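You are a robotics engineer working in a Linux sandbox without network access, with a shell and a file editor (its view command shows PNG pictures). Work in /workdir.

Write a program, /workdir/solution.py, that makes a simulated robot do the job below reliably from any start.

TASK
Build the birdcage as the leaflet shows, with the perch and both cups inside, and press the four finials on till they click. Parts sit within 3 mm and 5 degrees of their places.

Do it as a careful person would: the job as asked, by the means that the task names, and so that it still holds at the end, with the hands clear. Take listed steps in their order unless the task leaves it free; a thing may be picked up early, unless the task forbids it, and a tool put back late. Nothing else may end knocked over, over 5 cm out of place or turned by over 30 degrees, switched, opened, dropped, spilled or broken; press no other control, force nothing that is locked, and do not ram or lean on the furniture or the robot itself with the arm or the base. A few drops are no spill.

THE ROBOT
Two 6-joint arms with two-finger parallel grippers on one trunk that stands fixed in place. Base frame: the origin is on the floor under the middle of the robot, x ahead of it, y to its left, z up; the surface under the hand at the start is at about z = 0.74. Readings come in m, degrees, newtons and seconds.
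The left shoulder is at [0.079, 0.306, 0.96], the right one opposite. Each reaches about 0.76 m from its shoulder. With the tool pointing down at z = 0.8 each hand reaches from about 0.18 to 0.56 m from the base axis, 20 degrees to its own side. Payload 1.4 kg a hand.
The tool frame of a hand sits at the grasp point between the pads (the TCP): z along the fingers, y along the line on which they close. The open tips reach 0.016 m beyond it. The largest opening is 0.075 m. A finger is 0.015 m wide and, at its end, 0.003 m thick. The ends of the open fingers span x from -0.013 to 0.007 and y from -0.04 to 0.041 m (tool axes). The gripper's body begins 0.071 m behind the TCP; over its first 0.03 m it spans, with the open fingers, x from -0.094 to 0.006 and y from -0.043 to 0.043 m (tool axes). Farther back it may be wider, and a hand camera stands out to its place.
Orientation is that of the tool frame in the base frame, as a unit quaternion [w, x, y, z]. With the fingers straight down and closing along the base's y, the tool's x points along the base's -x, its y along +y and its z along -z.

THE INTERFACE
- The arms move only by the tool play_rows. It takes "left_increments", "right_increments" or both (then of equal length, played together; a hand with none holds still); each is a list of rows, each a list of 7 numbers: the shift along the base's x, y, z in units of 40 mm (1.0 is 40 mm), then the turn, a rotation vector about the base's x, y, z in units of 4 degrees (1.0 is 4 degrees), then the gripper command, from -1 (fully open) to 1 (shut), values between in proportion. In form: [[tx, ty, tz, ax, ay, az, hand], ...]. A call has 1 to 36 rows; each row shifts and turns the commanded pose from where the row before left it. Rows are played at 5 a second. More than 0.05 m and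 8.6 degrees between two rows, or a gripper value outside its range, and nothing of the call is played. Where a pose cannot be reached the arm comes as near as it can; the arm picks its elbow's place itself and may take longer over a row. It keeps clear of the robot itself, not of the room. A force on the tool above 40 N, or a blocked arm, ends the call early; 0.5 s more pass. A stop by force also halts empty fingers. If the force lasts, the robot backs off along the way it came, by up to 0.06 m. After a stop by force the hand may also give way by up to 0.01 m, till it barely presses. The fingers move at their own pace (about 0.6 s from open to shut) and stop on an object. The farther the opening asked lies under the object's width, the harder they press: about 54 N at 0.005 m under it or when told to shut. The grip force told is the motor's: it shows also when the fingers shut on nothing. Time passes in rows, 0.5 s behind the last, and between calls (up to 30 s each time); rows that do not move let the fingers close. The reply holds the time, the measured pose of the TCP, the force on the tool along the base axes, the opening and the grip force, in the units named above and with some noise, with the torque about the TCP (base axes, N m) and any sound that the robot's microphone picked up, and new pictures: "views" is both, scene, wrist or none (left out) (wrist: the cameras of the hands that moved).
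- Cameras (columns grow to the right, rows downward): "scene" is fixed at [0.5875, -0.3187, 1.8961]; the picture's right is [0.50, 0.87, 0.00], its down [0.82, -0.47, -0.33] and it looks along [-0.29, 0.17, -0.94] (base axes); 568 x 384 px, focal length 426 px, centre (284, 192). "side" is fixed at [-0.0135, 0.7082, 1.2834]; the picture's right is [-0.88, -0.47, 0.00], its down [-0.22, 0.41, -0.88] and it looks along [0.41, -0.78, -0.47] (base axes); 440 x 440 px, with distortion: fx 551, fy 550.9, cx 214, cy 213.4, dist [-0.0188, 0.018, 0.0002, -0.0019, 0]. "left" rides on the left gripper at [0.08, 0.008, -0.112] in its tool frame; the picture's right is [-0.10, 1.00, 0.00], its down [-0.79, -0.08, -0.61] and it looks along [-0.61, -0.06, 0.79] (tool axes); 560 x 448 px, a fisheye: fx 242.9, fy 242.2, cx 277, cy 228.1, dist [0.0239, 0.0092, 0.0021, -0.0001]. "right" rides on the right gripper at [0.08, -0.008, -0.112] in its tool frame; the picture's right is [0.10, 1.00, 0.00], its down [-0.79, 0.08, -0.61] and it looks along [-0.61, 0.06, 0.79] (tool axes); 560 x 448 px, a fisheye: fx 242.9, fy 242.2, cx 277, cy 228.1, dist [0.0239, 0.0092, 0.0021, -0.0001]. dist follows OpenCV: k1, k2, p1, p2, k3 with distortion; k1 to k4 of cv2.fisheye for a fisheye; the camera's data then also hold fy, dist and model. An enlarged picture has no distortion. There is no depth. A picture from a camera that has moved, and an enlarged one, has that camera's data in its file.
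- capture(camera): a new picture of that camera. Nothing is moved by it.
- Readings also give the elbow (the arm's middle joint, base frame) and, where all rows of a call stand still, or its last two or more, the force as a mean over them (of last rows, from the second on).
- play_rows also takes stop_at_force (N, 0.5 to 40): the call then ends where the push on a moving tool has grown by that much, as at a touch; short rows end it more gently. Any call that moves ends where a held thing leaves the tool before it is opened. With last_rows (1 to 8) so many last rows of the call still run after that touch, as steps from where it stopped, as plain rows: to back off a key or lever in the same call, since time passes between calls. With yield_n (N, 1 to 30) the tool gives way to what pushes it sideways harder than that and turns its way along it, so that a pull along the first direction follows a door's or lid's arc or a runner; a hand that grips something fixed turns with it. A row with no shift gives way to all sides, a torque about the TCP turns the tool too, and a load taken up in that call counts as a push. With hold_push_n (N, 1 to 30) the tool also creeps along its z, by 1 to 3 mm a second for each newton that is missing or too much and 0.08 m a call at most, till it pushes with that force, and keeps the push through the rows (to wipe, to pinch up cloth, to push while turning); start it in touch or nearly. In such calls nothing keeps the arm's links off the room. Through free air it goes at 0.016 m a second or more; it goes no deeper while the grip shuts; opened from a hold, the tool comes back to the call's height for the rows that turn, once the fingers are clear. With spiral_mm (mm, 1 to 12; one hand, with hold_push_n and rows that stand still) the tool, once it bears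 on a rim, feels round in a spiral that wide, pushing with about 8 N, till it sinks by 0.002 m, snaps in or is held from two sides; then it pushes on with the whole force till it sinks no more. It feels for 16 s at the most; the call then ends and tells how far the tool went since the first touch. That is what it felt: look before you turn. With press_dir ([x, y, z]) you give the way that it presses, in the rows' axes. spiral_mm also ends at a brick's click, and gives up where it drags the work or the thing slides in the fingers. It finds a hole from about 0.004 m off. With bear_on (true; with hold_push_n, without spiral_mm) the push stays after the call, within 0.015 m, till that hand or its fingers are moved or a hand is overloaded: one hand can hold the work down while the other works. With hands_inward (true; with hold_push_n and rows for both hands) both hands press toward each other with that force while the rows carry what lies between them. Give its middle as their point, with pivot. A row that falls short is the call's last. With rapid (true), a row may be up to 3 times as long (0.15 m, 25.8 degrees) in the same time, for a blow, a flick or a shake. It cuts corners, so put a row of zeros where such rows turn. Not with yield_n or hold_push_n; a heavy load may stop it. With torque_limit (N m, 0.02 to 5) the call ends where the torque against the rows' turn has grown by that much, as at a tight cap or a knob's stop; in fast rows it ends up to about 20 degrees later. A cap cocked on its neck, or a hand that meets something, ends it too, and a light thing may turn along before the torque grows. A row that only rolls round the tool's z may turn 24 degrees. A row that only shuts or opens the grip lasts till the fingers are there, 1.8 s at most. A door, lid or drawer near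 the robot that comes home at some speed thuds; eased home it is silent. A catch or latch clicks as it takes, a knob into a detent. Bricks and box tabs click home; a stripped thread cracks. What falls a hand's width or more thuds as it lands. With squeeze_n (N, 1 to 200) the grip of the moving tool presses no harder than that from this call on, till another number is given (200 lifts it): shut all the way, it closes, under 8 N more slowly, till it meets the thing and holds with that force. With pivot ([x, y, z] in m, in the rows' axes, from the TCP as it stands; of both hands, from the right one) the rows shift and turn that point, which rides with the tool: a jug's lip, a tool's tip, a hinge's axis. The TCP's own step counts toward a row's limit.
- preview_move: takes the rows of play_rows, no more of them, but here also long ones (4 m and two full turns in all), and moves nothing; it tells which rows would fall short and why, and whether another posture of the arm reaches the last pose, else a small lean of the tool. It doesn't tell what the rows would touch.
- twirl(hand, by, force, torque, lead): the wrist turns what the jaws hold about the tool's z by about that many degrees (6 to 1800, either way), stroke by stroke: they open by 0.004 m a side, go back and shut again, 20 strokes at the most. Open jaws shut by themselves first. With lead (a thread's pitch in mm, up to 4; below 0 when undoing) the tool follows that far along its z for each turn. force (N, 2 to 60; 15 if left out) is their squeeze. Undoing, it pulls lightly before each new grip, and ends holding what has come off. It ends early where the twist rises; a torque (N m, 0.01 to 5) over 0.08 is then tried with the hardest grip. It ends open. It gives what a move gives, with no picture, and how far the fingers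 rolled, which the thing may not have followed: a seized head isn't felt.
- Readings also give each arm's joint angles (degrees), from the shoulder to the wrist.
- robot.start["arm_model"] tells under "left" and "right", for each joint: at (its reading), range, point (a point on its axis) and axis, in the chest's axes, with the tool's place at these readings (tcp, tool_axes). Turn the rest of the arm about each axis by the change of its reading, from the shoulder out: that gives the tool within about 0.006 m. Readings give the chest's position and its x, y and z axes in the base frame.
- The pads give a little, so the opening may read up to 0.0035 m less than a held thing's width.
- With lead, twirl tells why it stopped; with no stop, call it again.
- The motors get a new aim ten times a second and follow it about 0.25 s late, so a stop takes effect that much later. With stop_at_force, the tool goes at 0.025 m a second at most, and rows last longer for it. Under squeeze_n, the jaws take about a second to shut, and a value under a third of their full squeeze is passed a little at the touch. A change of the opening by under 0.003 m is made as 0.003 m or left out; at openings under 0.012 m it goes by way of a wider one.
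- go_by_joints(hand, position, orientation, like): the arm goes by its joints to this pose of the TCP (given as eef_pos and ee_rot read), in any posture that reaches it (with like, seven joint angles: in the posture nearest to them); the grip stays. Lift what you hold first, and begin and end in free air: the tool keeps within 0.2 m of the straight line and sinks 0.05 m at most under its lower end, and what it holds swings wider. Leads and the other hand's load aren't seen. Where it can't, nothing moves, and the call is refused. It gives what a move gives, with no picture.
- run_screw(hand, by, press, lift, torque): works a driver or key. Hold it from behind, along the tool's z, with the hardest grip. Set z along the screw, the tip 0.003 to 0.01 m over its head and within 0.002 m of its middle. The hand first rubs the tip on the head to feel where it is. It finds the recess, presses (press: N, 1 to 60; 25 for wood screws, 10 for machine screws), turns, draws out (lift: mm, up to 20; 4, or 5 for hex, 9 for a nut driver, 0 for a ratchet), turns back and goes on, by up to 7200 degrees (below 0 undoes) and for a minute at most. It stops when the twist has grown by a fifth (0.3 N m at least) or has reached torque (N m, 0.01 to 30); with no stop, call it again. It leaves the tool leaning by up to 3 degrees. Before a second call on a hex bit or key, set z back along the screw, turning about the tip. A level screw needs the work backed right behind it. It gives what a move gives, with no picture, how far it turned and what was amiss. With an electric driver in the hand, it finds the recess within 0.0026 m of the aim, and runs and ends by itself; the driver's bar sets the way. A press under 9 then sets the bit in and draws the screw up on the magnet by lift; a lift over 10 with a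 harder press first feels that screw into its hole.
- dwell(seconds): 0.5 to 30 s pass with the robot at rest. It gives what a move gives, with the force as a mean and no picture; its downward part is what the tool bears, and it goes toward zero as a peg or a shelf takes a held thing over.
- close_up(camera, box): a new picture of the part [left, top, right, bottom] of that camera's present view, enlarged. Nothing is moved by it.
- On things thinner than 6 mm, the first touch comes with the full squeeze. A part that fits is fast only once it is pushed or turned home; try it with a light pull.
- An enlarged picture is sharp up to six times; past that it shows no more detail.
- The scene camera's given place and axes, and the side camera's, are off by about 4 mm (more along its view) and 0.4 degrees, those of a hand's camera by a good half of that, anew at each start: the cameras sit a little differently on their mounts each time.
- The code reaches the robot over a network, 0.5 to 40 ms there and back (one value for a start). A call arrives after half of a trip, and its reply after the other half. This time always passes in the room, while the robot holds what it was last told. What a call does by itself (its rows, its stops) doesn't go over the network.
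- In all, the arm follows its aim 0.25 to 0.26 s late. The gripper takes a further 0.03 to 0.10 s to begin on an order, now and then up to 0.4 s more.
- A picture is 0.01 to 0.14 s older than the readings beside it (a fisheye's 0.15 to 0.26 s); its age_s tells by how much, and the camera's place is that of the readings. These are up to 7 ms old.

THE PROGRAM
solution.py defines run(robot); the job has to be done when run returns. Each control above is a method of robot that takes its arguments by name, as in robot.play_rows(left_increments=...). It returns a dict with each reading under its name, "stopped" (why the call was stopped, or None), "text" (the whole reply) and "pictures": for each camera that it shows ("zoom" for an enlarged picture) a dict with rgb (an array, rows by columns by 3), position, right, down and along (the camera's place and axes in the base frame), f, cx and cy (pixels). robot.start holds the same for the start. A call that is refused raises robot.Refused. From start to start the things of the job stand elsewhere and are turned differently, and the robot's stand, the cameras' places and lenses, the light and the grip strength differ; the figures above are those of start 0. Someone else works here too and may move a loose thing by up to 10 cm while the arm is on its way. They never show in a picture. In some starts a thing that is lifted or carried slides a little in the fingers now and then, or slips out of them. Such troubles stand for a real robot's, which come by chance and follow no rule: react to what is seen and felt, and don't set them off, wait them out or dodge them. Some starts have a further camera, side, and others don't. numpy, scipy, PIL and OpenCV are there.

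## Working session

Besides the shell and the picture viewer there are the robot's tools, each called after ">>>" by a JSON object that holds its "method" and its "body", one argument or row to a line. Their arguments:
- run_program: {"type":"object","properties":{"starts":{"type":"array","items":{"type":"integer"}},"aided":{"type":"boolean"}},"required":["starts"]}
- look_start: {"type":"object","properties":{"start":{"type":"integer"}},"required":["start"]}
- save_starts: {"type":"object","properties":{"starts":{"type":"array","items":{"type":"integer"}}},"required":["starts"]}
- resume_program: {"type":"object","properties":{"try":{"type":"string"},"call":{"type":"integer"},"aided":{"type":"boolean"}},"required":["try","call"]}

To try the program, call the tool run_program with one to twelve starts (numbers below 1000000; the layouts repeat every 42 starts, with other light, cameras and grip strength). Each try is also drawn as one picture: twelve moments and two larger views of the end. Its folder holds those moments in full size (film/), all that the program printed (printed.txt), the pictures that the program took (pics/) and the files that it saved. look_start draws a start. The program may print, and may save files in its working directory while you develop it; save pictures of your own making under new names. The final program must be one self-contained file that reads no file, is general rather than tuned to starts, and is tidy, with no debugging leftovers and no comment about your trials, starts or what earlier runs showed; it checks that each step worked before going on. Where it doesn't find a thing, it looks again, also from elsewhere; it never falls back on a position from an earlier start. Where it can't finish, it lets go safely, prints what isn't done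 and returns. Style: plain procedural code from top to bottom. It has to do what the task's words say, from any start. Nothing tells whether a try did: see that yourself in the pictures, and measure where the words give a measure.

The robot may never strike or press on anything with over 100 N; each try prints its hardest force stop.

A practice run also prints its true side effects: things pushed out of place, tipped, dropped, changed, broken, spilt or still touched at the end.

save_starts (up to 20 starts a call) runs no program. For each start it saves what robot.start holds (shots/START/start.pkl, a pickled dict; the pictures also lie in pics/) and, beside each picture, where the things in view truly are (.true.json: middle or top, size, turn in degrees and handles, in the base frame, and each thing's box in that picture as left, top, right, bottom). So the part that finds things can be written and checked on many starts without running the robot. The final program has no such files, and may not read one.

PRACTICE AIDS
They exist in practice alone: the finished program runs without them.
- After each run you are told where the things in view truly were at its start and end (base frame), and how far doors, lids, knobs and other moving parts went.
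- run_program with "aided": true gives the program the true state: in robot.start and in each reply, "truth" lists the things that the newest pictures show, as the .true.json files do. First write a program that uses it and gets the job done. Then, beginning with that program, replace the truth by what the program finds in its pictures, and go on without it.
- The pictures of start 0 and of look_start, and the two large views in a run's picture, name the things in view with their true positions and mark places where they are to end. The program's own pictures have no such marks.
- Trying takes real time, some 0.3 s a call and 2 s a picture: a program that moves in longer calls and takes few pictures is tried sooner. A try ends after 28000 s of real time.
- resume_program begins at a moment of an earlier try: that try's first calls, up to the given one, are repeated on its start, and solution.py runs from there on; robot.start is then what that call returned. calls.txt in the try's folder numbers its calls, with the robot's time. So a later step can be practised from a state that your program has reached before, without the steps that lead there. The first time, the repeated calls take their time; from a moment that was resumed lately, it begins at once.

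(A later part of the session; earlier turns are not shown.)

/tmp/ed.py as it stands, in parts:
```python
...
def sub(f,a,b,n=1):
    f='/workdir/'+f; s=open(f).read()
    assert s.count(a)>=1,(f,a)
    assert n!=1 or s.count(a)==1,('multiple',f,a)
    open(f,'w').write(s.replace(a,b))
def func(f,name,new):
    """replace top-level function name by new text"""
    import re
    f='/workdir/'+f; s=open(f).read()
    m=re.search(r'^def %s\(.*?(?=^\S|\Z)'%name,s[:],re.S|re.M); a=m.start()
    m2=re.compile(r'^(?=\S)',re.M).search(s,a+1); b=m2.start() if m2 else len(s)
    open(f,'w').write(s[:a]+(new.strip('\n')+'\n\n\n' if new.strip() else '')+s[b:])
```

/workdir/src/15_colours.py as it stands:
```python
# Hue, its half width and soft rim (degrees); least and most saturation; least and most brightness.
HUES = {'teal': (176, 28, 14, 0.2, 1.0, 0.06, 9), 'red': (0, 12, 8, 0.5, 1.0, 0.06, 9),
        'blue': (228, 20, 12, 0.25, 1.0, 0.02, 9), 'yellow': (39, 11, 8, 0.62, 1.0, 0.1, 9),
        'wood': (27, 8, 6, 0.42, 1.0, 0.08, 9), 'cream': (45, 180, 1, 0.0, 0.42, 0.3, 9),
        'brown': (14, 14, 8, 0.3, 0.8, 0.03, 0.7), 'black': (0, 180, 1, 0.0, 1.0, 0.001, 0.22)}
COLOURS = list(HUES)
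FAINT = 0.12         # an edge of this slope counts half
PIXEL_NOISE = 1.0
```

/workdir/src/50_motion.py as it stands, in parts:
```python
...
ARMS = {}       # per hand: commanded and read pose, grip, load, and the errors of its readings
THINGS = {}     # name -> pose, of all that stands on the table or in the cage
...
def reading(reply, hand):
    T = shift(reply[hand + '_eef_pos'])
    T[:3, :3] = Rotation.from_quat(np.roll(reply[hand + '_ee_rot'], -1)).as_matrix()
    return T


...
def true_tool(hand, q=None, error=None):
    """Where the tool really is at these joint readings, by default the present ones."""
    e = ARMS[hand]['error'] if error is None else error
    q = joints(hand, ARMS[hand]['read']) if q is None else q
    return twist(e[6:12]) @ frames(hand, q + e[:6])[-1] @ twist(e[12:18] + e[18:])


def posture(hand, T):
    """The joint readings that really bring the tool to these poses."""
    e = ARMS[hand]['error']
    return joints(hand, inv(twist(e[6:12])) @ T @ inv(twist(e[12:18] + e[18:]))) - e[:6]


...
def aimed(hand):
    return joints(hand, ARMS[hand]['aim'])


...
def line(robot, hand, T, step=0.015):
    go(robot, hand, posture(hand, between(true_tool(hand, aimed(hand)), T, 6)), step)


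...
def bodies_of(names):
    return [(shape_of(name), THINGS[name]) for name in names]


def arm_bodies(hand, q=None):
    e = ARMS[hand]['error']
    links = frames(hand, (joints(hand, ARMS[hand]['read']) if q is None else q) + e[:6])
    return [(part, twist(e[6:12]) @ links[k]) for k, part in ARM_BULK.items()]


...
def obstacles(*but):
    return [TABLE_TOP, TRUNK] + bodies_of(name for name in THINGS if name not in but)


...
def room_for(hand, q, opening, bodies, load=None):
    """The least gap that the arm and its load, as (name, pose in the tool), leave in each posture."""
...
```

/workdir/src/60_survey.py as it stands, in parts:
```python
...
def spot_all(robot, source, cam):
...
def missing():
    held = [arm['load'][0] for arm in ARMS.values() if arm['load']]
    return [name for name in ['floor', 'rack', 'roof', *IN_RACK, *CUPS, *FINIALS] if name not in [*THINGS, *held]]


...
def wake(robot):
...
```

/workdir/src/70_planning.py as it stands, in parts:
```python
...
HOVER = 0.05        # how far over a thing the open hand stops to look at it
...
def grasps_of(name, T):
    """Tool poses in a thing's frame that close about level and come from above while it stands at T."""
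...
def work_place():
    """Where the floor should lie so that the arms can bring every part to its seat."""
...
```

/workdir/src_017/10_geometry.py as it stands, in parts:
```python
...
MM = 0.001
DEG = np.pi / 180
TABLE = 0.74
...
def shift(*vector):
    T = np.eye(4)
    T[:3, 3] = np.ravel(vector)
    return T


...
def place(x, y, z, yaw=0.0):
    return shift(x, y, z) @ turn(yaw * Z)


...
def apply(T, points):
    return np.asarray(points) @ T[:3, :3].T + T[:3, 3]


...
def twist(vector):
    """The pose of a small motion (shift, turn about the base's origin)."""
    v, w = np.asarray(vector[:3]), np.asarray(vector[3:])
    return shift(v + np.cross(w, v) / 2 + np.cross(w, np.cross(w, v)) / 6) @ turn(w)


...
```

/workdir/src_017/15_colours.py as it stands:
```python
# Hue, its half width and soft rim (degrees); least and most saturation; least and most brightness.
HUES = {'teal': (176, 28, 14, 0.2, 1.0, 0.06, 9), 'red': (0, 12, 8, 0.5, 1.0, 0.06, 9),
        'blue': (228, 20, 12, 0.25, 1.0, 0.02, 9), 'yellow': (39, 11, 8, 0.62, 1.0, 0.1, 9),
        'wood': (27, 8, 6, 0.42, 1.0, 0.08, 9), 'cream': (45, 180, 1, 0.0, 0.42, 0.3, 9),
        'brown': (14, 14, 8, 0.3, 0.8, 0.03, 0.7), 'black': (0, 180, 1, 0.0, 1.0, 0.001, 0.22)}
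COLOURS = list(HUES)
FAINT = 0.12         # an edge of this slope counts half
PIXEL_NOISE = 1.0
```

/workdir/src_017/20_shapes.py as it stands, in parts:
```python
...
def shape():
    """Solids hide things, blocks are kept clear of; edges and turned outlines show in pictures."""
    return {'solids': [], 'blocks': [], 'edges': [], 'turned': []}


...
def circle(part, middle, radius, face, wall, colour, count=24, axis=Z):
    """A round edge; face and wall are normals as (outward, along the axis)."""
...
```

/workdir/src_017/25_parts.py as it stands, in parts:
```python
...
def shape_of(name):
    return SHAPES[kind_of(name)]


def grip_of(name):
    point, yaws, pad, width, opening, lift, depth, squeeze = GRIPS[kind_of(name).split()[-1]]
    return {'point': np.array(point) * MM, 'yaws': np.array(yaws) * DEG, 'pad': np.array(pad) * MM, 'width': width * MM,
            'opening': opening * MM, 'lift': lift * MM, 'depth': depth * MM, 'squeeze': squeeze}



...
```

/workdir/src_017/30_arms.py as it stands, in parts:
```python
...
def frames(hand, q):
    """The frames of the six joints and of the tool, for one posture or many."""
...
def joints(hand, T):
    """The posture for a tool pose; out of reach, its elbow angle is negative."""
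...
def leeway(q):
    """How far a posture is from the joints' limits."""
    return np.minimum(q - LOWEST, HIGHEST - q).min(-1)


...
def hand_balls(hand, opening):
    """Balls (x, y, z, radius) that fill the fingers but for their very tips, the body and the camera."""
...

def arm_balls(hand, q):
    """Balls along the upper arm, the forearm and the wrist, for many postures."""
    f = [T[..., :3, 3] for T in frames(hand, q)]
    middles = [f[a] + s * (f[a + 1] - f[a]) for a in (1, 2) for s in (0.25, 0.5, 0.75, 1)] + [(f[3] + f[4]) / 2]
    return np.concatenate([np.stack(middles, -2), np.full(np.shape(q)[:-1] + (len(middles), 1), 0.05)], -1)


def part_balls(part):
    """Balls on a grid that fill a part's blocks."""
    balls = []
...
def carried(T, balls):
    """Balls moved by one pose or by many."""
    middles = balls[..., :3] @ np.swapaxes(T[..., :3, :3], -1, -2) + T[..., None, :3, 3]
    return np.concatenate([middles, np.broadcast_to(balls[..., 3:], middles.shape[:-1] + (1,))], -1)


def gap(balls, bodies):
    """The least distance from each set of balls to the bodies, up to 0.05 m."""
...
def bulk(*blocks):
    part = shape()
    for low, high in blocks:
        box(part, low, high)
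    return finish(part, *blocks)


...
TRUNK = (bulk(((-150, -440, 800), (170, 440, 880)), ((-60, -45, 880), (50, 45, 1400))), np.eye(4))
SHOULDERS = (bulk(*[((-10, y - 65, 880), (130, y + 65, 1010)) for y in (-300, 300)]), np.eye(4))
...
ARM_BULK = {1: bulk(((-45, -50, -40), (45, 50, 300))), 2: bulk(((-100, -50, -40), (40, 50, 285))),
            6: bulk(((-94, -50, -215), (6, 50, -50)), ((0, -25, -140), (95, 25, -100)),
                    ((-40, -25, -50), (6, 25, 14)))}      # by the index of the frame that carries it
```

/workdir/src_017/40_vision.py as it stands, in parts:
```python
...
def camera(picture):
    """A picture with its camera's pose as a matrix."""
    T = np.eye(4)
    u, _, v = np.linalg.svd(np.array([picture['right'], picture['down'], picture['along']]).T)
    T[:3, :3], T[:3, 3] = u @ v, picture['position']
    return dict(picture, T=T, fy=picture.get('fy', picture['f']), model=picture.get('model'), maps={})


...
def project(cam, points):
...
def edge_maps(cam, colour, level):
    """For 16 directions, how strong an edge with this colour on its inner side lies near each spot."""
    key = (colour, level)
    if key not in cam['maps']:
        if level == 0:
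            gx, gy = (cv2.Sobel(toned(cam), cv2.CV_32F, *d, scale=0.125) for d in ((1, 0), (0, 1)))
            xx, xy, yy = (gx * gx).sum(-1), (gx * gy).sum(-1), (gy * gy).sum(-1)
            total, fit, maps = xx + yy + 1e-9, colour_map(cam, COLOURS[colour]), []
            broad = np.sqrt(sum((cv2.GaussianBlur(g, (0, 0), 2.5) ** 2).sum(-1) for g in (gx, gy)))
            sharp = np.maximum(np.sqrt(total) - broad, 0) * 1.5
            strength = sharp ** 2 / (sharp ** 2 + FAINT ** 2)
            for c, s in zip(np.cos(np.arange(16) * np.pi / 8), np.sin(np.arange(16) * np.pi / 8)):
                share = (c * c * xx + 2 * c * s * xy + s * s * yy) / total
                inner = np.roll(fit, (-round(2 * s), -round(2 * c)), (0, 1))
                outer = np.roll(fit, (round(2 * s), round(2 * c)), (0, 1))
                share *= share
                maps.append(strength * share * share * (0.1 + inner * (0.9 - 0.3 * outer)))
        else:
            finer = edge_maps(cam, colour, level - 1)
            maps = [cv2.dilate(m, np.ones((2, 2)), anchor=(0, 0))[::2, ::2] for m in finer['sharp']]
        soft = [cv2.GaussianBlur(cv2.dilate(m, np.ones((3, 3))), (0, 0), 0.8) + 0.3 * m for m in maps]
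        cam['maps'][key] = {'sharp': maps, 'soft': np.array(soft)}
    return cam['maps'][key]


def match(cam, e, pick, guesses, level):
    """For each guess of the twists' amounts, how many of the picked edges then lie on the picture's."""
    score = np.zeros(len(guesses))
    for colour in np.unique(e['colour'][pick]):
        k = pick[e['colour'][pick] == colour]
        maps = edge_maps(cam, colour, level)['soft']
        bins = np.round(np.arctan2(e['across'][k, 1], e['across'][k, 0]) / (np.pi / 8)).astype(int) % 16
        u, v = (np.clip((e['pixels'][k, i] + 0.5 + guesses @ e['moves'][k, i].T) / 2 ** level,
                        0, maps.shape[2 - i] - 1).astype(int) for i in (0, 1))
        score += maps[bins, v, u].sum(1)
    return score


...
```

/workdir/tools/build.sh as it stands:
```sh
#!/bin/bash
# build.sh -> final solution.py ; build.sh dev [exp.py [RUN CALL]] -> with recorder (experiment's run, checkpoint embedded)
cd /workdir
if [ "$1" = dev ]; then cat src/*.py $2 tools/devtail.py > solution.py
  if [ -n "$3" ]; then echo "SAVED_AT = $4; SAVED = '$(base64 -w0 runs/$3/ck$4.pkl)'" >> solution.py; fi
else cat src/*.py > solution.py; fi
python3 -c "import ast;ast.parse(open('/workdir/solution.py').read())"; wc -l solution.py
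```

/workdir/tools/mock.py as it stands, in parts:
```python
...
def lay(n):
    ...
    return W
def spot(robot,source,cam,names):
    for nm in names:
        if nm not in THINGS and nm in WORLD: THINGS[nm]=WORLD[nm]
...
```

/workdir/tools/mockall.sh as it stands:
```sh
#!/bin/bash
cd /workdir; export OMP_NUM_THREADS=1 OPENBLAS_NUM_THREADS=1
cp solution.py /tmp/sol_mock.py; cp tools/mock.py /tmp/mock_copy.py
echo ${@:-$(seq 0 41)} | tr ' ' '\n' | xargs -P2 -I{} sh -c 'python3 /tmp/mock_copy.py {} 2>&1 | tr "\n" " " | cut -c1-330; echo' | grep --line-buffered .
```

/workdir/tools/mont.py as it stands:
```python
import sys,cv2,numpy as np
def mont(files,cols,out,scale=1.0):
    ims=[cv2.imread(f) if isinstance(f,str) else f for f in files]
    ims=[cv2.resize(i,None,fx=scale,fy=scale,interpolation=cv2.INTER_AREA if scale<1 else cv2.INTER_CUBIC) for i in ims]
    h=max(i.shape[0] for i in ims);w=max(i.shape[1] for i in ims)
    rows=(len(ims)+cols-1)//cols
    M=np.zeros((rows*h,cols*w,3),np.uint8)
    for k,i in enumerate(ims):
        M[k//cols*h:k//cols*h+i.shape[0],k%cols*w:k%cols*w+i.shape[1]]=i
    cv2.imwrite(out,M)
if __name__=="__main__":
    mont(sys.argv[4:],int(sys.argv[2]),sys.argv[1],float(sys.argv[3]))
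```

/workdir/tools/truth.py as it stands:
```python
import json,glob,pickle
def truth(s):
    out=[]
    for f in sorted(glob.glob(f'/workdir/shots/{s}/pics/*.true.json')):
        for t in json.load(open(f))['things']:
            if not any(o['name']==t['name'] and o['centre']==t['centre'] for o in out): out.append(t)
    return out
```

View /workdir/shots/9/pics/000_scene.png

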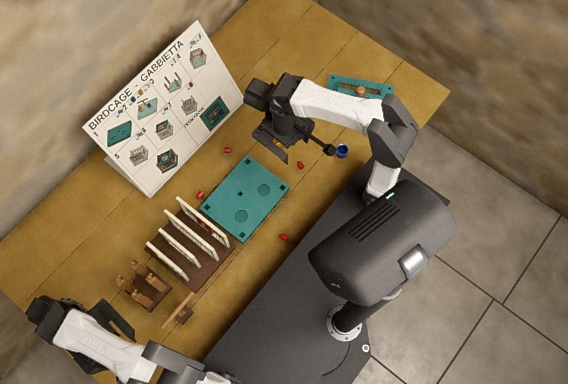

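```bash
cd /workdir && cat > /tmp/a.py <<'E'
exec(open('/workdir/tools/dev.py').read())
ck=pickle.load(open('runs/018_start9/ck60.pkl','rb'))
ARMS.update(ck['ARMS']);THINGS.update(ck['THINGS'])
print(ARMS['right']['error'][:6]/DEG,ARMS['right']['error'][6:9]/MM)
q=np.array([43,44,106,51,8,17])*DEG
e=ARMS['right']['error']
for T in frames('right',q+e[:6]): print((twist(e[6:12])@T)[:3,3])
T=true_tool('right',q); print(T)
hb=carried(T,hand_balls('right',.032)); ab=carried(twist(e[6:12]),arm_balls('right',q+e[:6]))
for n in THINGS: print(n,THINGS[n][:3,3],gap(hb,bodies_of([n])).round(3),gap(ab,bodies_of([n])).round(3))
print(gap(hb,[TRUNK]),gap(ab,[TRUNK]))
print(aimed('left')/DEG)
a=cv2.imread('runs/018_start9/f0082.jpg')[:448,:560];b=cv2.imread('runs/018_start9/f0083.jpg')[:448,:560]
cv2.imwrite('/tmp/v.png',np.hstack([a,b]))
E
python3 /tmp/a.py
```

```text
[-0.0613  0.4776  0.1551 -1.567  -0.9275  1.2182] [12.9962  7.5228  0.7098]
[ 0.0619 -0.2947  0.9607]
[ 0.0765 -0.281   0.9609]
[ 0.209  -0.1549  1.1514]
[ 0.3371 -0.0365  0.9692]
[ 0.3194 -0.0537  0.8994]
[ 0.3194 -0.0537  0.8994]
[ 0.2284 -0.0936  0.759 ]
[[-0.8582 -0.4006 -0.3209  0.2286]
 [-0.3748  0.9163 -0.1412 -0.0932]
 [ 0.3506 -0.0009 -0.9365  0.7592]
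 [ 0.      0.      0.      1.    ]]
floor [ 0.3899 -0.1098  0.74  ] 0.006 0.05
roof [ 0.3272 -0.5774  0.74  ] 0.05 0.05
leaflet [ 0.6056 -0.1479  0.74  ] 0.05 0.05
rack [0.4109 0.0302 0.74  ] 0.04 0.05
door panel [0.4109 0.0302 0.746 ] 0.034 0.043
long panel [0.4107 0.0762 0.746 ] 0.05 0.05
short panel 1 [0.4106 0.1222 0.746 ] 0.05 0.05
short panel 2 [0.4104 0.1682 0.746 ] 0.05 0.05
post 1 [0.3922 0.2282 0.762 ] 0.05 0.05
post 2 [0.392  0.2802 0.762 ] 0.05 0.05
post 3 [0.4482 0.2284 0.762 ] 0.05 0.05
post 4 [0.448  0.2804 0.762 ] 0.05 0.05
perch [0.3051 0.2438 0.762 ] 0.05 0.05
water cup [ 0.2601 -0.4044  0.74  ] 0.05 0.05
finial 3 [ 0.4993 -0.0452  0.749 ] 0.05 0.05
finial 4 [ 0.3209 -0.2898  0.749 ] 0.05 0.05
seed cup [ 0.4351 -0.3056  0.74  ] 0.05 0.05
finial 1 [ 0.5201 -0.2782  0.74  ] 0.05 0.05
finial 2 [ 0.2181 -0.0955  0.749 ] 0.006 0.05
0.013916279206074099 0.05
[-61.5785  44.4161  84.9678  48.6005 -36.8073  93.5441]
```

View /tmp/v.png

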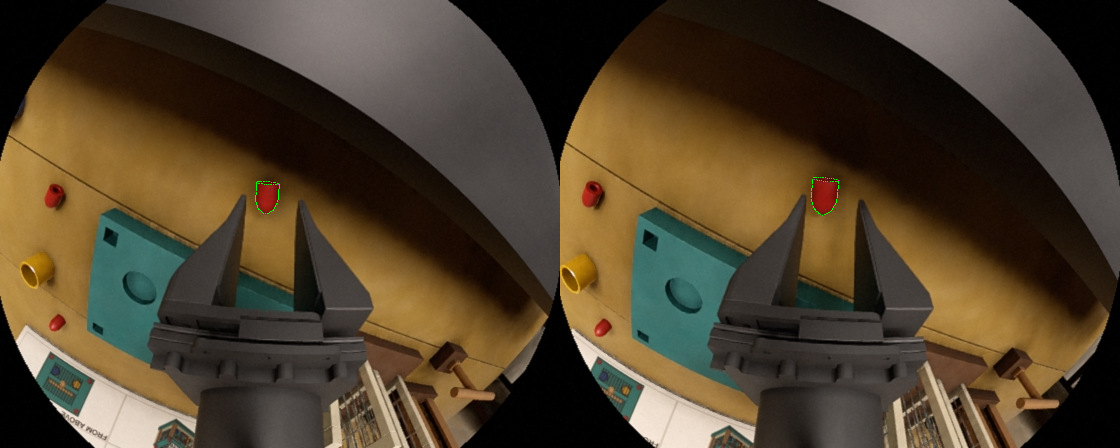

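```bash
cd /workdir && cat > /tmp/a.py <<'E'
exec(open('/workdir/tools/dev.py').read())
ims=[]
for s,c in ((9,'scene'),(0,'side'),(5,'scene'),(3,'side'),(7,'side')):
    st=pickle.load(open(f'shots/{s}/start.pkl','rb'))
    if c not in st['pictures']: continue
    cam=camera(st['pictures'][c])
    h='right'
    q=joints(h,reading(st,h)); F=frames(h,q)
    K=4
    im=cv2.resize(cam['rgb'][...,::-1].copy(),None,fx=K,fy=K,interpolation=cv2.INTER_CUBIC)
    im=(255*(im/255.)**.6).astype(np.uint8)
    P=lambda p:tuple(((project(cam,p)+.5)*K).astype(int))
    for a,b in zip(F,F[1:]): cv2.line(im,P(a[:3,3]),P(b[:3,3]),(0,255,0),1)
    T=F[3]@shift(0,0,.074)
    for x in np.arange(-.12,.061,.02): cv2.circle(im,P(apply(T,[x,0,0])),2,(0,0,255),-1)
    for y in np.arange(-.06,.061,.02): cv2.circle(im,P(apply(T,[-.07,y,0])),2,(255,0,255),-1)
    for z in np.arange(-.1,.061,.02): cv2.circle(im,P(apply(T,[-.07,0,z])),2,(255,255,0),-1)
    u,v=P(T[:3,3]); im=cv2.copyMakeBorder(im,300,300,300,300,0)
    ims.append(im[v+300-250:v+300+250,u+300-280:u+300+280])
cv2.imwrite('/tmp/v.png',np.vstack([np.hstack(ims[:2]),np.hstack(ims[2:4])]) if len(ims)>3 else np.hstack(ims))
E
python3 /tmp/a.py
```

```text
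(no output)
```

View /tmp/v.png

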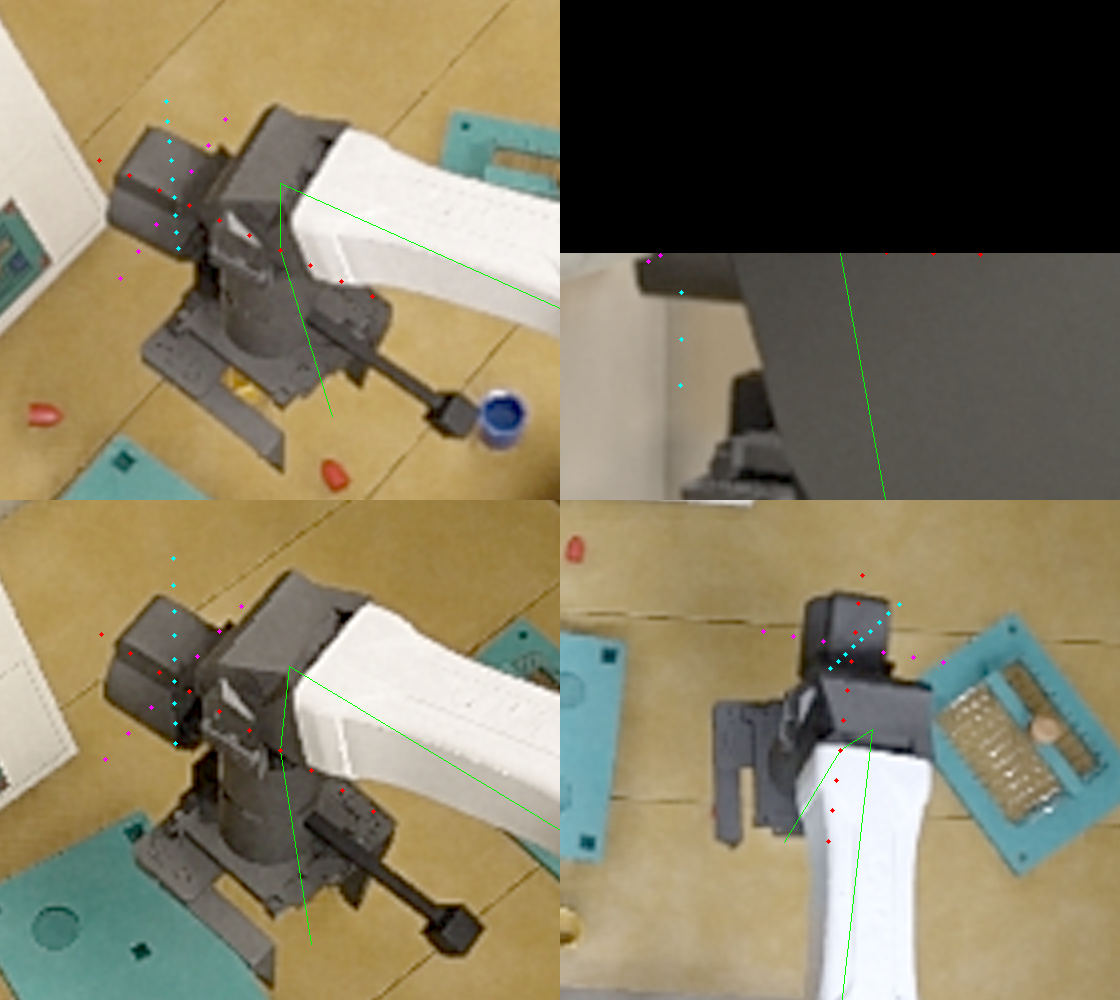

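```bash
cd /workdir && cat > /tmp/e.py <<'E'
exec(open('/workdir/tools/ed.py').read())
func('30_arms','arm_balls','''def arm_balls(hand, q):
    """Balls along the upper arm, the forearm and the wrist with its motor, for many postures."""
    links = frames(hand, q)
    f = [T[..., :3, 3] for T in links]
    middles = [f[a] + s * (f[a + 1] - f[a]) for a in (1, 2) for s in (0.25, 0.5, 0.75, 1)] + [(f[3] + f[4]) / 2]
    middles += [f[4] - out * links[3][..., :3, 0] for out in (0.05, 0.082)]
    radii = np.broadcast_to([[0.05]] * 9 + [[0.042]] * 2, np.shape(q)[:-1] + (11, 1))
    return np.concatenate([np.stack(middles, -2), radii], -1)
''')
sub('30_arms','''            6: bulk(''','''            3: bulk(((-108, -35, 40), (40, 35, 108))),
            6: bulk(''')
E
cat tools/ed.py; python3 /tmp/e.py; cat > /tmp/a.py <<'E'
exec(open('/workdir/tools/dev.py').read())
for c,h,qq in ((60,'right',[43,44,106,51,8,17]),(60,'left',[-61,49,86,43,-37,94]),(86,'left',[-59,49,88,39,-42,90])):
    ck=pickle.load(open(f'runs/018_start9/ck{c}.pkl','rb'))
    ARMS.update(ck['ARMS']);THINGS.update(ck['THINGS'])
    q=np.array(qq)*DEG; e=ARMS[h]['error']
    T=true_tool(h,q)
    hb=carried(T,hand_balls(h,.032)); ab=carried(twist(e[6:12]),arm_balls(h,q+e[:6]))
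    print(h,'door',gap(ab,bodies_of(['door panel'])).round(4),'trunk true',gap(hb,[TRUNK]).round(4),gap(ab,[TRUNK]).round(4),'read',gap(carried(frames(h,q)[-1],hand_balls(h,.032)),[TRUNK]).round(4),gap(arm_balls(h,q),[TRUNK]).round(4), e[6:9]/MM)
    b=carried(frames(h,q)[-1],hand_balls(h,.032)); k=np.argmin(gap(b[:,None],[TRUNK])); print(hand_balls(h,.032)[k],b[k])
print(aimed('left')/DEG)
E
python3 /tmp/a.py; grep -h "robot's body" runs/*/dev.txt | cut -c1-200 | head
```

```text
import sys
def sub(f,a,b,n=1):
    f='/workdir/'+f; s=open(f).read()
    assert s.count(a)>=1,(f,a)
    assert n!=1 or s.count(a)==1,('multiple',f,a)
    open(f,'w').write(s.replace(a,b))
def func(f,name,new):
    """replace top-level function name by new text"""
    import re
    f='/workdir/'+f; s=open(f).read()
    m=re.search(r'^def %s\(.*?(?=^\S|\Z)'%name,s[:],re.S|re.M); a=m.start()
    m2=re.compile(r'^(?=\S)',re.M).search(s,a+1); b=m2.start() if m2 else len(s)
    open(f,'w').write(s[:a]+(new.strip('\n')+'\n\n\n' if new.strip() else '')+s[b:])
right door 0.0431 trunk true 0.0139 0.05 read 0.0138 0.05 [12.9962  7.5228  0.7098]
[ 0.078 -0.008 -0.118  0.023] [ 0.2007 -0.1217  0.9003  0.023 ]
left door 0.05 trunk true 0.0138 0.05 read -0.0036 0.05 [22.5296 10.2892  1.7096]
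[-0.08  -0.029 -0.062  0.013] [ 0.1794 -0.1006  0.8645  0.013 ]
left door 0.05 trunk true 0.0219 0.05 read 0.0055 0.05 [22.5296 10.2892  1.7096]
[-0.08  -0.029 -0.062  0.013] [ 0.1885 -0.1013  0.8658  0.013 ]
[ 59.9136 -29.9348 109.8425  70.1175  -0.0067  -0.0158]
 186.9 #78 !! play_rows None ["right hand out of reach, approached as far as the arm can: row 11 (row 11: the arm would meet the robot's body; short by 0.019 m and 5.0 degrees)"]
 340.3 #219 !! play_rows None ["right hand out of reach, approached as far as the arm can: row 8 (row 8: the arm would meet the robot's body; short by 0.003 m and 4.0 degrees)"]
 386.8 #258 !! play_rows None ["right hand out of reach, approached as far as the arm can: row 8 (row 8: the arm would meet the robot's body; short by 0.004 m and 5.0 degrees)"]
 433.9 #297 !! play_rows None ["right hand out of reach, approached as far as the arm can: row 8 (row 8: the arm would meet the robot's body; short by 0.004 m and 5.0 degrees)"]
 480.3 #336 !! play_rows None ["right hand out of reach, approached as far as the arm can: row 8 (row 8: the arm would meet the robot's body; short by 0.004 m and 5.0 degrees)"]
 526.9 #375 !! play_rows None ["right hand out of reach, approached as far as the arm can: row 8 (row 8: the arm would meet the robot's body; short by 0.004 m and 5.0 degrees)"]
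 573.6 #414 !! play_rows None ["right hand out of reach, approached as far as the arm can: row 8 (row 8: the arm would meet the robot's body; short by 0.003 m and 4.0 degrees)"]
1329.6 #1041 !! play_rows None ["left hand out of reach, approached as far as the arm can: row 17 (row 17: the arm would meet the robot's body; short by 0.023 m and 6.0 degrees)", 'head pan, tilt: [-0
1330.9 #1043 !! play_rows None ["left hand out of reach, approached as far as the arm can: row 1 (row 1: the arm would meet the robot's body; short by 0.007 m and 2.0 degrees)", 'head pan, tilt: [-0.8
1332.1 #1045 !! play_rows None ["left hand out of reach, approached as far as the arm can: row 1 (row 1: the arm would meet the robot's body; short by 0.006 m and 2.0 degrees)", 'head pan, tilt: [-0.8Traceback (most recent call last):
  File "/tmp/e.py", line 2, in <module>
    func('30_arms','arm_balls','''def arm_balls(hand, q):
    ~~~~^^^^^^^^^^^^^^^^^^^^^^^^^^^^^^^^^^^^^^^^^^^^^^^^^
        """Balls along the upper arm, the forearm and the wrist with its motor, for many postures."""
        ^^^^^^^^^^^^^^^^^^^^^^^^^^^^^^^^^^^^^^^^^^^^^^^^^^^^^^^^^^^^^^^^^^^^^^^^^^^^^^^^^^^^^^^^^^^^^
    ...<5 lines>...
        return np.concatenate([np.stack(middles, -2), radii], -1)
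        ^^^^^^^^^^^^^^^^^^^^^^^^^^^^^^^^^^^^^^^^^^^^^^^^^^^^^^^^^
    ''')
    ^^^^
  File "<string>", line 10, in func
FileNotFoundError: [Errno 2] No such file or directory: '/workdir/30_arms'
```

```bash
cd /workdir && sed -i "s#'30_arms'#'src/30_arms.py'#" /tmp/e.py && cat >> /tmp/e.py <<'E'
func('src/50_motion.py','room_for','''def room_for(hand, q, opening, bodies, load=None):
    """The least gap that the arm and its load, as (name, pose in the tool), leave in each posture.

    The robot guards its trunk by its readings, so the trunk is kept clear of by these too."""
    e, balls = ARMS[hand]['error'], hand_balls(hand, opening)
    as_read = gap(carried(frames(hand, q)[-1], balls), [TRUNK]) - 2 * MM
    if load:
        balls = np.vstack([balls, carried(load[1], part_balls(shape_of(load[0])))])
    return np.min([as_read, gap(carried(true_tool(hand, q), balls), bodies + [SHOULDERS]),
                   gap(carried(twist(e[6:12]), arm_balls(hand, q + e[:6])), bodies)], 0)
''')
E
python3 /tmp/e.py; python3 /tmp/a.py | grep door
cat > /tmp/b.py <<'E'
exec(open('/workdir/tools/dev.py').read())
import resource,tracemalloc
rss=lambda:resource.getrusage(0).ru_maxrss//1024
print('start',rss())
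class R:
    start=pickle.load(open('shots/5/start.pkl','rb'))
    def close_up(s,camera,box):
        p=dict(s.start['pictures'][camera]); l,t,r,b=box; K=568/(r-l)
        p.update(rgb=cv2.resize(p['rgb'][t:b,l:r],(568,384),interpolation=cv2.INTER_CUBIC),f=p['f']*K,cx=(p['cx']-l)*K,cy=(p['cy']-t)*K); p.pop('fy',0)
        return {'pictures':{'zoom':p}}
r=R(); wake(r); print('wake',rss())
cam=dict(camera(r.start['pictures']['scene']),screens=arm_bodies('left')+arm_bodies('right'))
t=time.time(); spot_all(r,'scene',cam); print('spot',rss(),time.time()-t,missing()); del cam
for n in missing(): THINGS[n]=place(.5,-.45,TABLE)
t=time.time(); work_place(); print('work',rss(),time.time()-t)
E
python3 /tmp/b.py
```

```text
right door -0.015 trunk true 0.0139 0.05 read 0.0138 0.05 [12.9962  7.5228  0.7098]
left door 0.05 trunk true 0.0138 0.05 read -0.0036 0.05 [22.5296 10.2892  1.7096]
left door 0.05 trunk true 0.0219 0.05 read 0.0055 0.05 [22.5296 10.2892  1.7096]
start 82
wake 209
spot 742 25.159815549850464 ['roof', 'seed cup', 'finial 4']
work 742 20.268433094024658
```

```bash
cd /workdir && cat > /tmp/e.py <<'E'
exec(open('/workdir/tools/ed.py').read())
f='src/40_vision.py'
sub(f,"""                maps.append(strength * share * share * (0.1 + inner * (0.9 - 0.3 * outer)))
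""","""                maps.append(cv2.convertScaleAbs(strength * share * share * (0.1 + inner * (0.9 - 0.3 * outer)),
                                                alpha=FULL_EDGE))
""")
sub(f,"""            maps = [cv2.dilate(m, np.ones((2, 2)), anchor=(0, 0))[::2, ::2] for m in finer['sharp']]
        soft = [cv2.GaussianBlur(cv2.dilate(m, np.ones((3, 3))), (0, 0), 0.8) + 0.3 * m for m in maps]
""","""            maps = [cv2.dilate(m, np.ones((2, 2)), anchor=(0, 0))[::2, ::2].copy() for m in finer['sharp']]
        soft = [cv2.scaleAdd(m, 0.3, cv2.GaussianBlur(cv2.dilate(m, np.ones((3, 3))), (0, 0), 0.8)) for m in maps]
""")
sub(f,"""        score += maps[bins, v, u].sum(1)
""","""        score += maps[bins, v, u].sum(1) / FULL_EDGE
""")
sub('src/15_colours.py',"""PIXEL_NOISE""","""FULL_EDGE = 190      # the value of a clear edge in the 8-bit edge maps
PIXEL_NOISE""")
E
python3 /tmp/e.py; python3 /tmp/b.py
```

```text
start 82
wake 127
spot 192 18.710923194885254 ['roof', 'seed cup', 'finial 4']
work 245 20.44131851196289
```

```bash
cd /workdir; tools/build.sh dev "" && tools/mockall.sh > /tmp/mockall.txt 2>&1; cat /tmp/mockall.txt | sed 's/clock/c/; s/calls [0-9]* //' | cut -c1-200
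```

```text
2056 solution.py
Still running in the background as job /tmp/bash_jobs.1000/bca0455744c2 (pid 32356).
```

```bash
cd /workdir; ls /tmp/bash_jobs.1000/bca0455744c2; for i in $(seq 56); do [ -f /tmp/bash_jobs.1000/bca0455744c2/rc ] && break; sleep 10; done; wc -l /tmp/mockall.txt
```

```text
pid
stderr
stdout
waiter
42 /tmp/mockall.txt
```

```bash
cd /workdir && cat /tmp/mockall.txt | sed 's/clock/c/; s/calls [0-9]* //' | cut -c1-220
```

```text
start 0: c 751.7999999999969 cpu 60 takes 22 [320. -60. 740.]/0 
start 1: c 727.6999999999969 cpu 63 takes 21 [320.  -0. 740.]/0 
start 2: Given up: the floor cannot be brought to its place. Not fitted: seed cup, water cup, perch, post 1, post 2, post 3, post 4, long panel, short panel 1, short panel 2, door panel, roof, finial 1, finial 2, finial 
start 3: c 734.5999999999968 cpu 46 takes 23 [300.  80. 740.]/90 
start 5: c 769.5999999999965 cpu 75 takes 23 [320. -80. 740.]/0 
start 4: c 772.0999999999966 cpu 91 takes 24 [ 320. -100.  740.]/0 
start 6: c 763.5999999999965 cpu 65 takes 22 [300.  80. 740.]/-90 
start 7: c 764.0999999999967 cpu 66 takes 23 [320.  -0. 740.]/0 
start 8: c 773.3999999999963 cpu 75 takes 24 [320. -60. 740.]/0 
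start 9: c 765.5999999999965 cpu 97 takes 22 [ 320. -100.  740.]/0 
start 10: c 710.7999999999969 cpu 61 takes 21 [320.  20. 740.]/0 
start 11: c 710.9999999999972 cpu 60 takes 21 [320.  -0. 740.]/0 
start 12: c 774.9999999999967 cpu 48 takes 23 [320.  40. 740.]/0 
start 13: c 743.1999999999972 cpu 59 takes 23 [320. -60. 740.]/0 
start 14: c 717.7999999999971 cpu 78 takes 21 [ 320. -100.  740.]/0 
start 15: c 795.9999999999968 cpu 55 takes 24 [320.  60. 740.]/180 
start 16: c 718.1999999999973 cpu 60 takes 22 [320.  -0. 740.]/0 
start 17: c 755.0999999999966 cpu 51 takes 22 [300. 100. 740.]/-90 
start 18: c 787.4999999999964 cpu 52 takes 24 [300. 100. 740.]/90 
start 19: c 761.5999999999966 cpu 66 takes 23 [320. -80. 740.]/0 
start 20: c 716.6999999999971 cpu 46 takes 22 [320.  20. 740.]/180 
start 21: c 756.7999999999965 cpu 55 takes 22 [300.  80. 740.]/-90 
start 22: c 783.3999999999966 cpu 54 takes 23 [300.  80. 740.]/90 
start 23: c 811.5999999999964 cpu 64 takes 25 [320.  -0. 740.]/0 
start 24: c 744.4999999999972 cpu 56 takes 22 [320. -60. 740.]/180 floor:2.5 
start 25: c 749.9999999999969 cpu 45 takes 23 [320.  20. 740.]/0 
start 26: c 707.1999999999972 cpu 52 takes 21 [320.  20. 740.]/180 
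start 27: c 825.8999999999963 cpu 54 takes 25 [300. 100. 740.]/-90 finial 1:0.0 
start 28: c 796.099999999997 cpu 52 takes 25 [300.  80. 740.]/90 
start 30: c 753.3999999999967 cpu 39 takes 22 [300.  80. 740.]/-90 
start 29: c 755.699999999997 cpu 59 takes 23 [320.  20. 740.]/0 
start 32: c 730.7999999999971 cpu 55 takes 22 [300.  80. 740.]/-90 
start 31: c 778.0999999999967 cpu 62 takes 23 [320.  20. 740.]/0 
start 34: c 792.5999999999966 cpu 43 takes 24 [300.  80. 740.]/-90 
start 33: c 698.5999999999971 cpu 53 takes 21 [320. -60. 740.]/0 
start 35: c 779.6999999999964 cpu 50 takes 25 [300.  80. 740.]/-90 
start 36: Given up: out of reach: water cup. Not fitted: water cup, perch, post 1, post 2, post 3, post 4, long panel, short panel 1, short panel 2, door panel, roof, finial 1, finial 2, finial 3, finial 4 c 213.50000000
start 38: c 718.1999999999973 cpu 53 takes 21 [320.  20. 740.]/0 
start 37: c 743.9999999999969 cpu 58 takes 23 [320. -60. 740.]/0 finial 2:0.5 
start 40: c 754.0999999999966 cpu 46 takes 22 [340.  -0. 740.]/0 
start 39: c 771.6999999999969 cpu 49 takes 24 [320.  40. 740.]/0 
start 41: c 778.7999999999968 cpu 91 takes 24 [ 320. -100.  740.]/0 
```

```bash
cd /workdir && (python3 tools/mock.py -v 36 2>&1 | grep -v "snap\|miss\|^IN\|LETGO\|held\|REST" | cut -c1-170 | head -30 > /tmp/m36.txt) & cd /workdir; python3 tools/mock.py -v 2 2>&1 | grep -v "snap\|miss\|^IN\|LETGO\|held\|REST" | cut -c1-170 | head -22; wait; cat /tmp/m36.txt; python3 - <<'E'
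import cv2,numpy as np
cv2.imwrite('/tmp/v.png',np.hstack([cv2.imread(f'/workdir/shots/{s}/pics/000_scene.png') for s in (2,36)]))
E
```

```text
start 2: floor [0.533 0.015 0.74 ] -158.0
roof [ 0.376 -0.412  0.74 ] 72.0
leaflet [0.695 0.031 0.74 ] 0.0
rack [0.505 0.171 0.74 ] 0.0
water cup [ 0.295 -0.091  0.74 ] -116.0
finial 1 [ 0.3648 -0.1096  0.749 ] -55.0
finial 2 [ 0.4446 -0.252   0.749 ] -94.0
finial 3 [ 0.5125 -0.235   0.749 ] -146.0
finial 4 [ 0.3119 -0.2458  0.749 ] -33.4
seed cup [ 0.567 -0.174  0.74 ] -155.0
WORK [300. 100. 740.]/-90
TAKE finial 1 right 2.66 [ 15.  45. 102.  40.  19.  69.]>[ 42.  28. 138.  -6. -47.  64.] to [ 360. -160.  743.]/-30
TAKE finial 2 right 2.60 [ -6.  42. 104.  36.  40. -93.]>[ -4.  47. 104.  31.  30.  86.] to [ 440. -200.  743.]/90
TAKE finial 3 right 2.29 [  3.  38. 113.  -2.  17. -26.]>[-14.  67.  64.  58.  34.  73.] to [ 520. -280.  743.]/90
TAKE finial 4 right 3.32 [  9.  21. 136.  16.  -7.  42.]>[ 27.  17. 142.  16.   9. -62.] to [ 280. -209.  749.]/90
TAKE finial 4 left 2.29 [-63.  54.  81.  13. -15.  22.]>[ 35.  39. 129.  35. -28. -49.] to [280. 320. 743.]/-90
TROUBLE the floor cannot be brought to its place
TROUBLE the floor cannot be brought to its place
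TROUBLE the floor cannot be brought to its place
TROUBLE the floor cannot be brought to its place
TROUBLE the floor cannot be brought to its place
TROUBLE the floor cannot be brought to its place
start 36: floor [0.321 0.023 0.74 ] 81.0
roof [ 0.378 -0.423  0.74 ] -150.0
leaflet [0.595 0.031 0.74 ] 0.0
rack [0.405 0.171 0.74 ] 0.0
water cup [ 0.184 -0.099  0.74 ] -143.0
finial 1 [ 0.4438 -0.0624  0.749 ] 37.0
finial 2 [ 0.4265 -0.144   0.749 ] -93.0
finial 3 [ 0.4963 -0.165   0.749 ] -92.0
finial 4 [ 0.2796 -0.2006  0.749 ] -1.5
seed cup [ 0.531 -0.037  0.74 ] 31.0
WORK [320.  20. 740.]/180
TAKE finial 1 right 3.26 [32. 54. 75. 40.  1. -5.]>[  8.  33. 115.  28.  -9.  68.] to [ 395. -232.  749.]/-60
TAKE finial 1 right 2.67 [-4. 48. 96. 47. 16. 54.]>[ 27.  35. 122.  20. -50.  86.] to [ 400. -240.  743.]/-60
TAKE finial 2 right 2.54 [  8.  38. 114.  17.  44. -74.]>[-14.  68.  64.  58.  34.  73.] to [ 520. -280.  742.]/90
TAKE finial 3 right 2.74 [  3.  51.  90.  33.  50. -83.]>[ 32.  62.  72.  47. -30. -88.] to [ 520. -160.  742.]/-60
TAKE finial 4 right 2.68 [ 16.  42. 109.  48.   6.  17.]>[ -1.  22. 148.  11.  50. -92.] to [ 280. -200.  743.]/90
TAKE floor right 4.00 [46. 46. 87. 41. -8. 55.]>[ 54.  47.  85.  39.   6. -35.] to [320.  20. 740.]/180
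TAKE seed cup right 3.96 [ 29.  63.  58.  40.   6. -16.]>[49. 45. 89. 27. -6. 18.] to [370.  48. 756.]/15
SITS seed cup
TROUBLE out of reach: water cup
TROUBLE out of reach: water cup
TROUBLE out of reach: water cup
TROUBLE out of reach: water cup
TROUBLE out of reach: water cup
TROUBLE out of reach: water cup
TROUBLE out of reach: water cup
TROUBLE out of reach: water cup
Given up: out of reach: water cup. Not fitted: water cup, perch, post 1, post 2, post 3, post 4, long panel, short panel 1, short panel 2, door panel, roof, finial 1, fin
cpu 53.019183094000006
clock 213.50000000000014 calls 149 cpu 53
```

View /tmp/v.png

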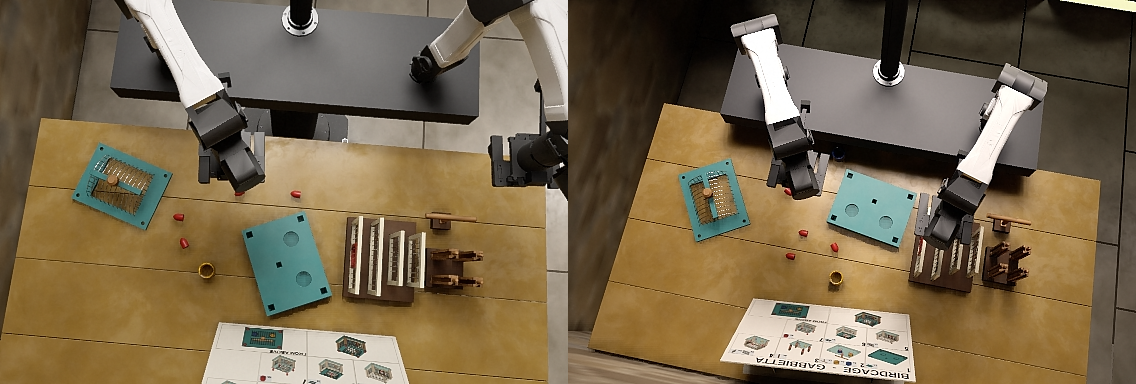

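```bash
cd /workdir && cat > /tmp/a.py <<'E'
exec(open('/workdir/tools/dev.py').read())
src=open('tools/mock.py').read(); exec(src[src.index('def lay'):src.index('def spot')])
class R: pass
for s,name in ((2,'floor'),(36,'water cup')):
    r=R(); r.start=pickle.load(open(f'shots/{s}/start.pkl','rb')); wake(r); THINGS.update(lay(s))
    for h in ARMS:
        g=grasps_of(name,THINGS[name]); T=THINGS[name]@g
        q=posture(h,T); l0=leeway(q)/DEG; l1=leeway(posture(h,shift(HOVER*Z)@T))/DEG
        tilt=np.arctan2(-T[:,2,0],-T[:,2,2])/DEG
        b=obstacles(name) if name=='floor' else obstacles()
        room=np.min([room_for(h,posture(h,shift(z*Z)@T),grip_of(name)['opening'],b) for z in (0,.025,.05)],0)/MM
        sc=np.minimum(np.minimum(l0,l1)-4,room-2.5)
        for k in np.argsort(-sc)[:5]: print(s,h,'tilt %.0f lee %.0f %.0f room %.1f'%(tilt[k],l0[k],l1[k],room[k]),(q[k]/DEG).round())
E
python3 /tmp/a.py; python3 - <<'E'
import sys;sys.path.insert(0,'/workdir/tools')
from truth import truth
for nm in ('cup','finial','roof','floor'):
    v=sorted((round(t['centre'][0],3),round(t['centre'][1],3),s) for s in range(42) for t in truth(s) if nm in t['name'])
    print(nm,v[:7],v[-5:])
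E
```

```text
2 left tilt 20 lee 31 25 room 22.2 [-28.  62.  58.  45. -13.  38.]
2 left tilt 25 lee 40 36 room 21.8 [-27.  58.  67.  36. -16.  38.]
2 left tilt 30 lee 47 44 room 21.3 [-26.  55.  74.  28. -20.  38.]
2 left tilt 35 lee 54 51 room 20.9 [-24.  52.  81.  20. -23.  38.]
2 left tilt 40 lee 60 58 room 20.4 [-23.  50.  87.  12. -27.  37.]
2 right tilt 55 lee -92 -93 room 31.6 [ 24.  89. -65. 153.  55. -86.]
2 right tilt 50 lee -92 -94 room 32.8 [ 26.  88. -65. 153.  50. -84.]
2 right tilt -35 lee -93 -94 room 29.3 [ 22.  91. -66. 155.  35.  91.]
2 right tilt -40 lee -94 -94 room 27.7 [ 21.  92. -67. 155.  40.  89.]
2 right tilt 45 lee -92 -94 room 33.9 [ 27.  87. -65. 153.  45. -83.]
36 left tilt -25 lee 31 23 room 0.9 [-59.  59.  75.  57. -23. -64.]
36 left tilt -25 lee 18 11 room 0.4 [-61.  67.  59.  70. -20. -50.]
36 left tilt -30 lee 27 20 room 0.0 [-57.  62.  71.  61. -27. -61.]
36 left tilt -30 lee 12 5 room 0.0 [-59.  72.  52.  76. -23. -47.]
36 left tilt -20 lee 34 26 room -1.1 [-60.  56.  78.  54. -18. -66.]
36 right tilt -25 lee 42 33 room 0.9 [ 43.  39. 116.  46.  14.  33.]
36 right tilt -25 lee 48 38 room 0.4 [ 38.  36. 122.  40.  18.  44.]
36 right tilt -30 lee 44 35 room 0.0 [ 37.  40. 119.  44.  21.  41.]
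36 right tilt -30 lee 38 29 room 0.0 [ 41.  43. 112.  50.  16.  31.]
36 right tilt -20 lee 49 41 room -1.1 [ 40.  32. 126.  36.  15.  46.]
cup [(0.184, -0.099, 36), (0.191, -0.271, 11), (0.215, -0.146, 22), (0.218, -0.148, 4), (0.225, -0.156, 41), (0.226, -0.295, 33), (0.227, -0.082, 21)] [(0.616, -0.173, 35), (0.622, -0.092, 3), (0.63, -0.371, 37), (0.649, -0.039, 35), (0.678, -0.271, 18)]
finial [(0.185, -0.286, 23), (0.195, -0.141, 33), (0.199, -0.277, 37), (0.207, -0.092, 13), (0.21, -0.171, 31), (0.215, 0.063, 21), (0.225, -0.289, 7)] [(0.616, -0.286, 28), (0.618, -0.264, 39), (0.632, -0.207, 12), (0.638, -0.173, 3), (0.651, 0.008, 27)]
roof [(0.273, -0.49, 37), (0.319, -0.582, 9), (0.336, -0.416, 8), (0.339, -0.502, 24), (0.342, -0.387, 29), (0.35, -0.519, 41), (0.354, -0.52, 33)] [(0.535, -0.389, 10), (0.536, -0.425, 15), (0.54, -0.486, 40), (0.54, -0.484, 7), (0.571, -0.431, 16)]
floor [(0.256, -0.079, 24), (0.282, 0.011, 31), (0.289, 0.068, 6), (0.315, -0.11, 37), (0.319, 0.04, 10), (0.319, 0.073, 22), (0.321, 0.023, 36)] [(0.533, 0.015, 2), (0.536, -0.002, 12), (0.541, 0.015, 39), (0.544, -0.046, 18), (0.556, -0.059, 25)]
```

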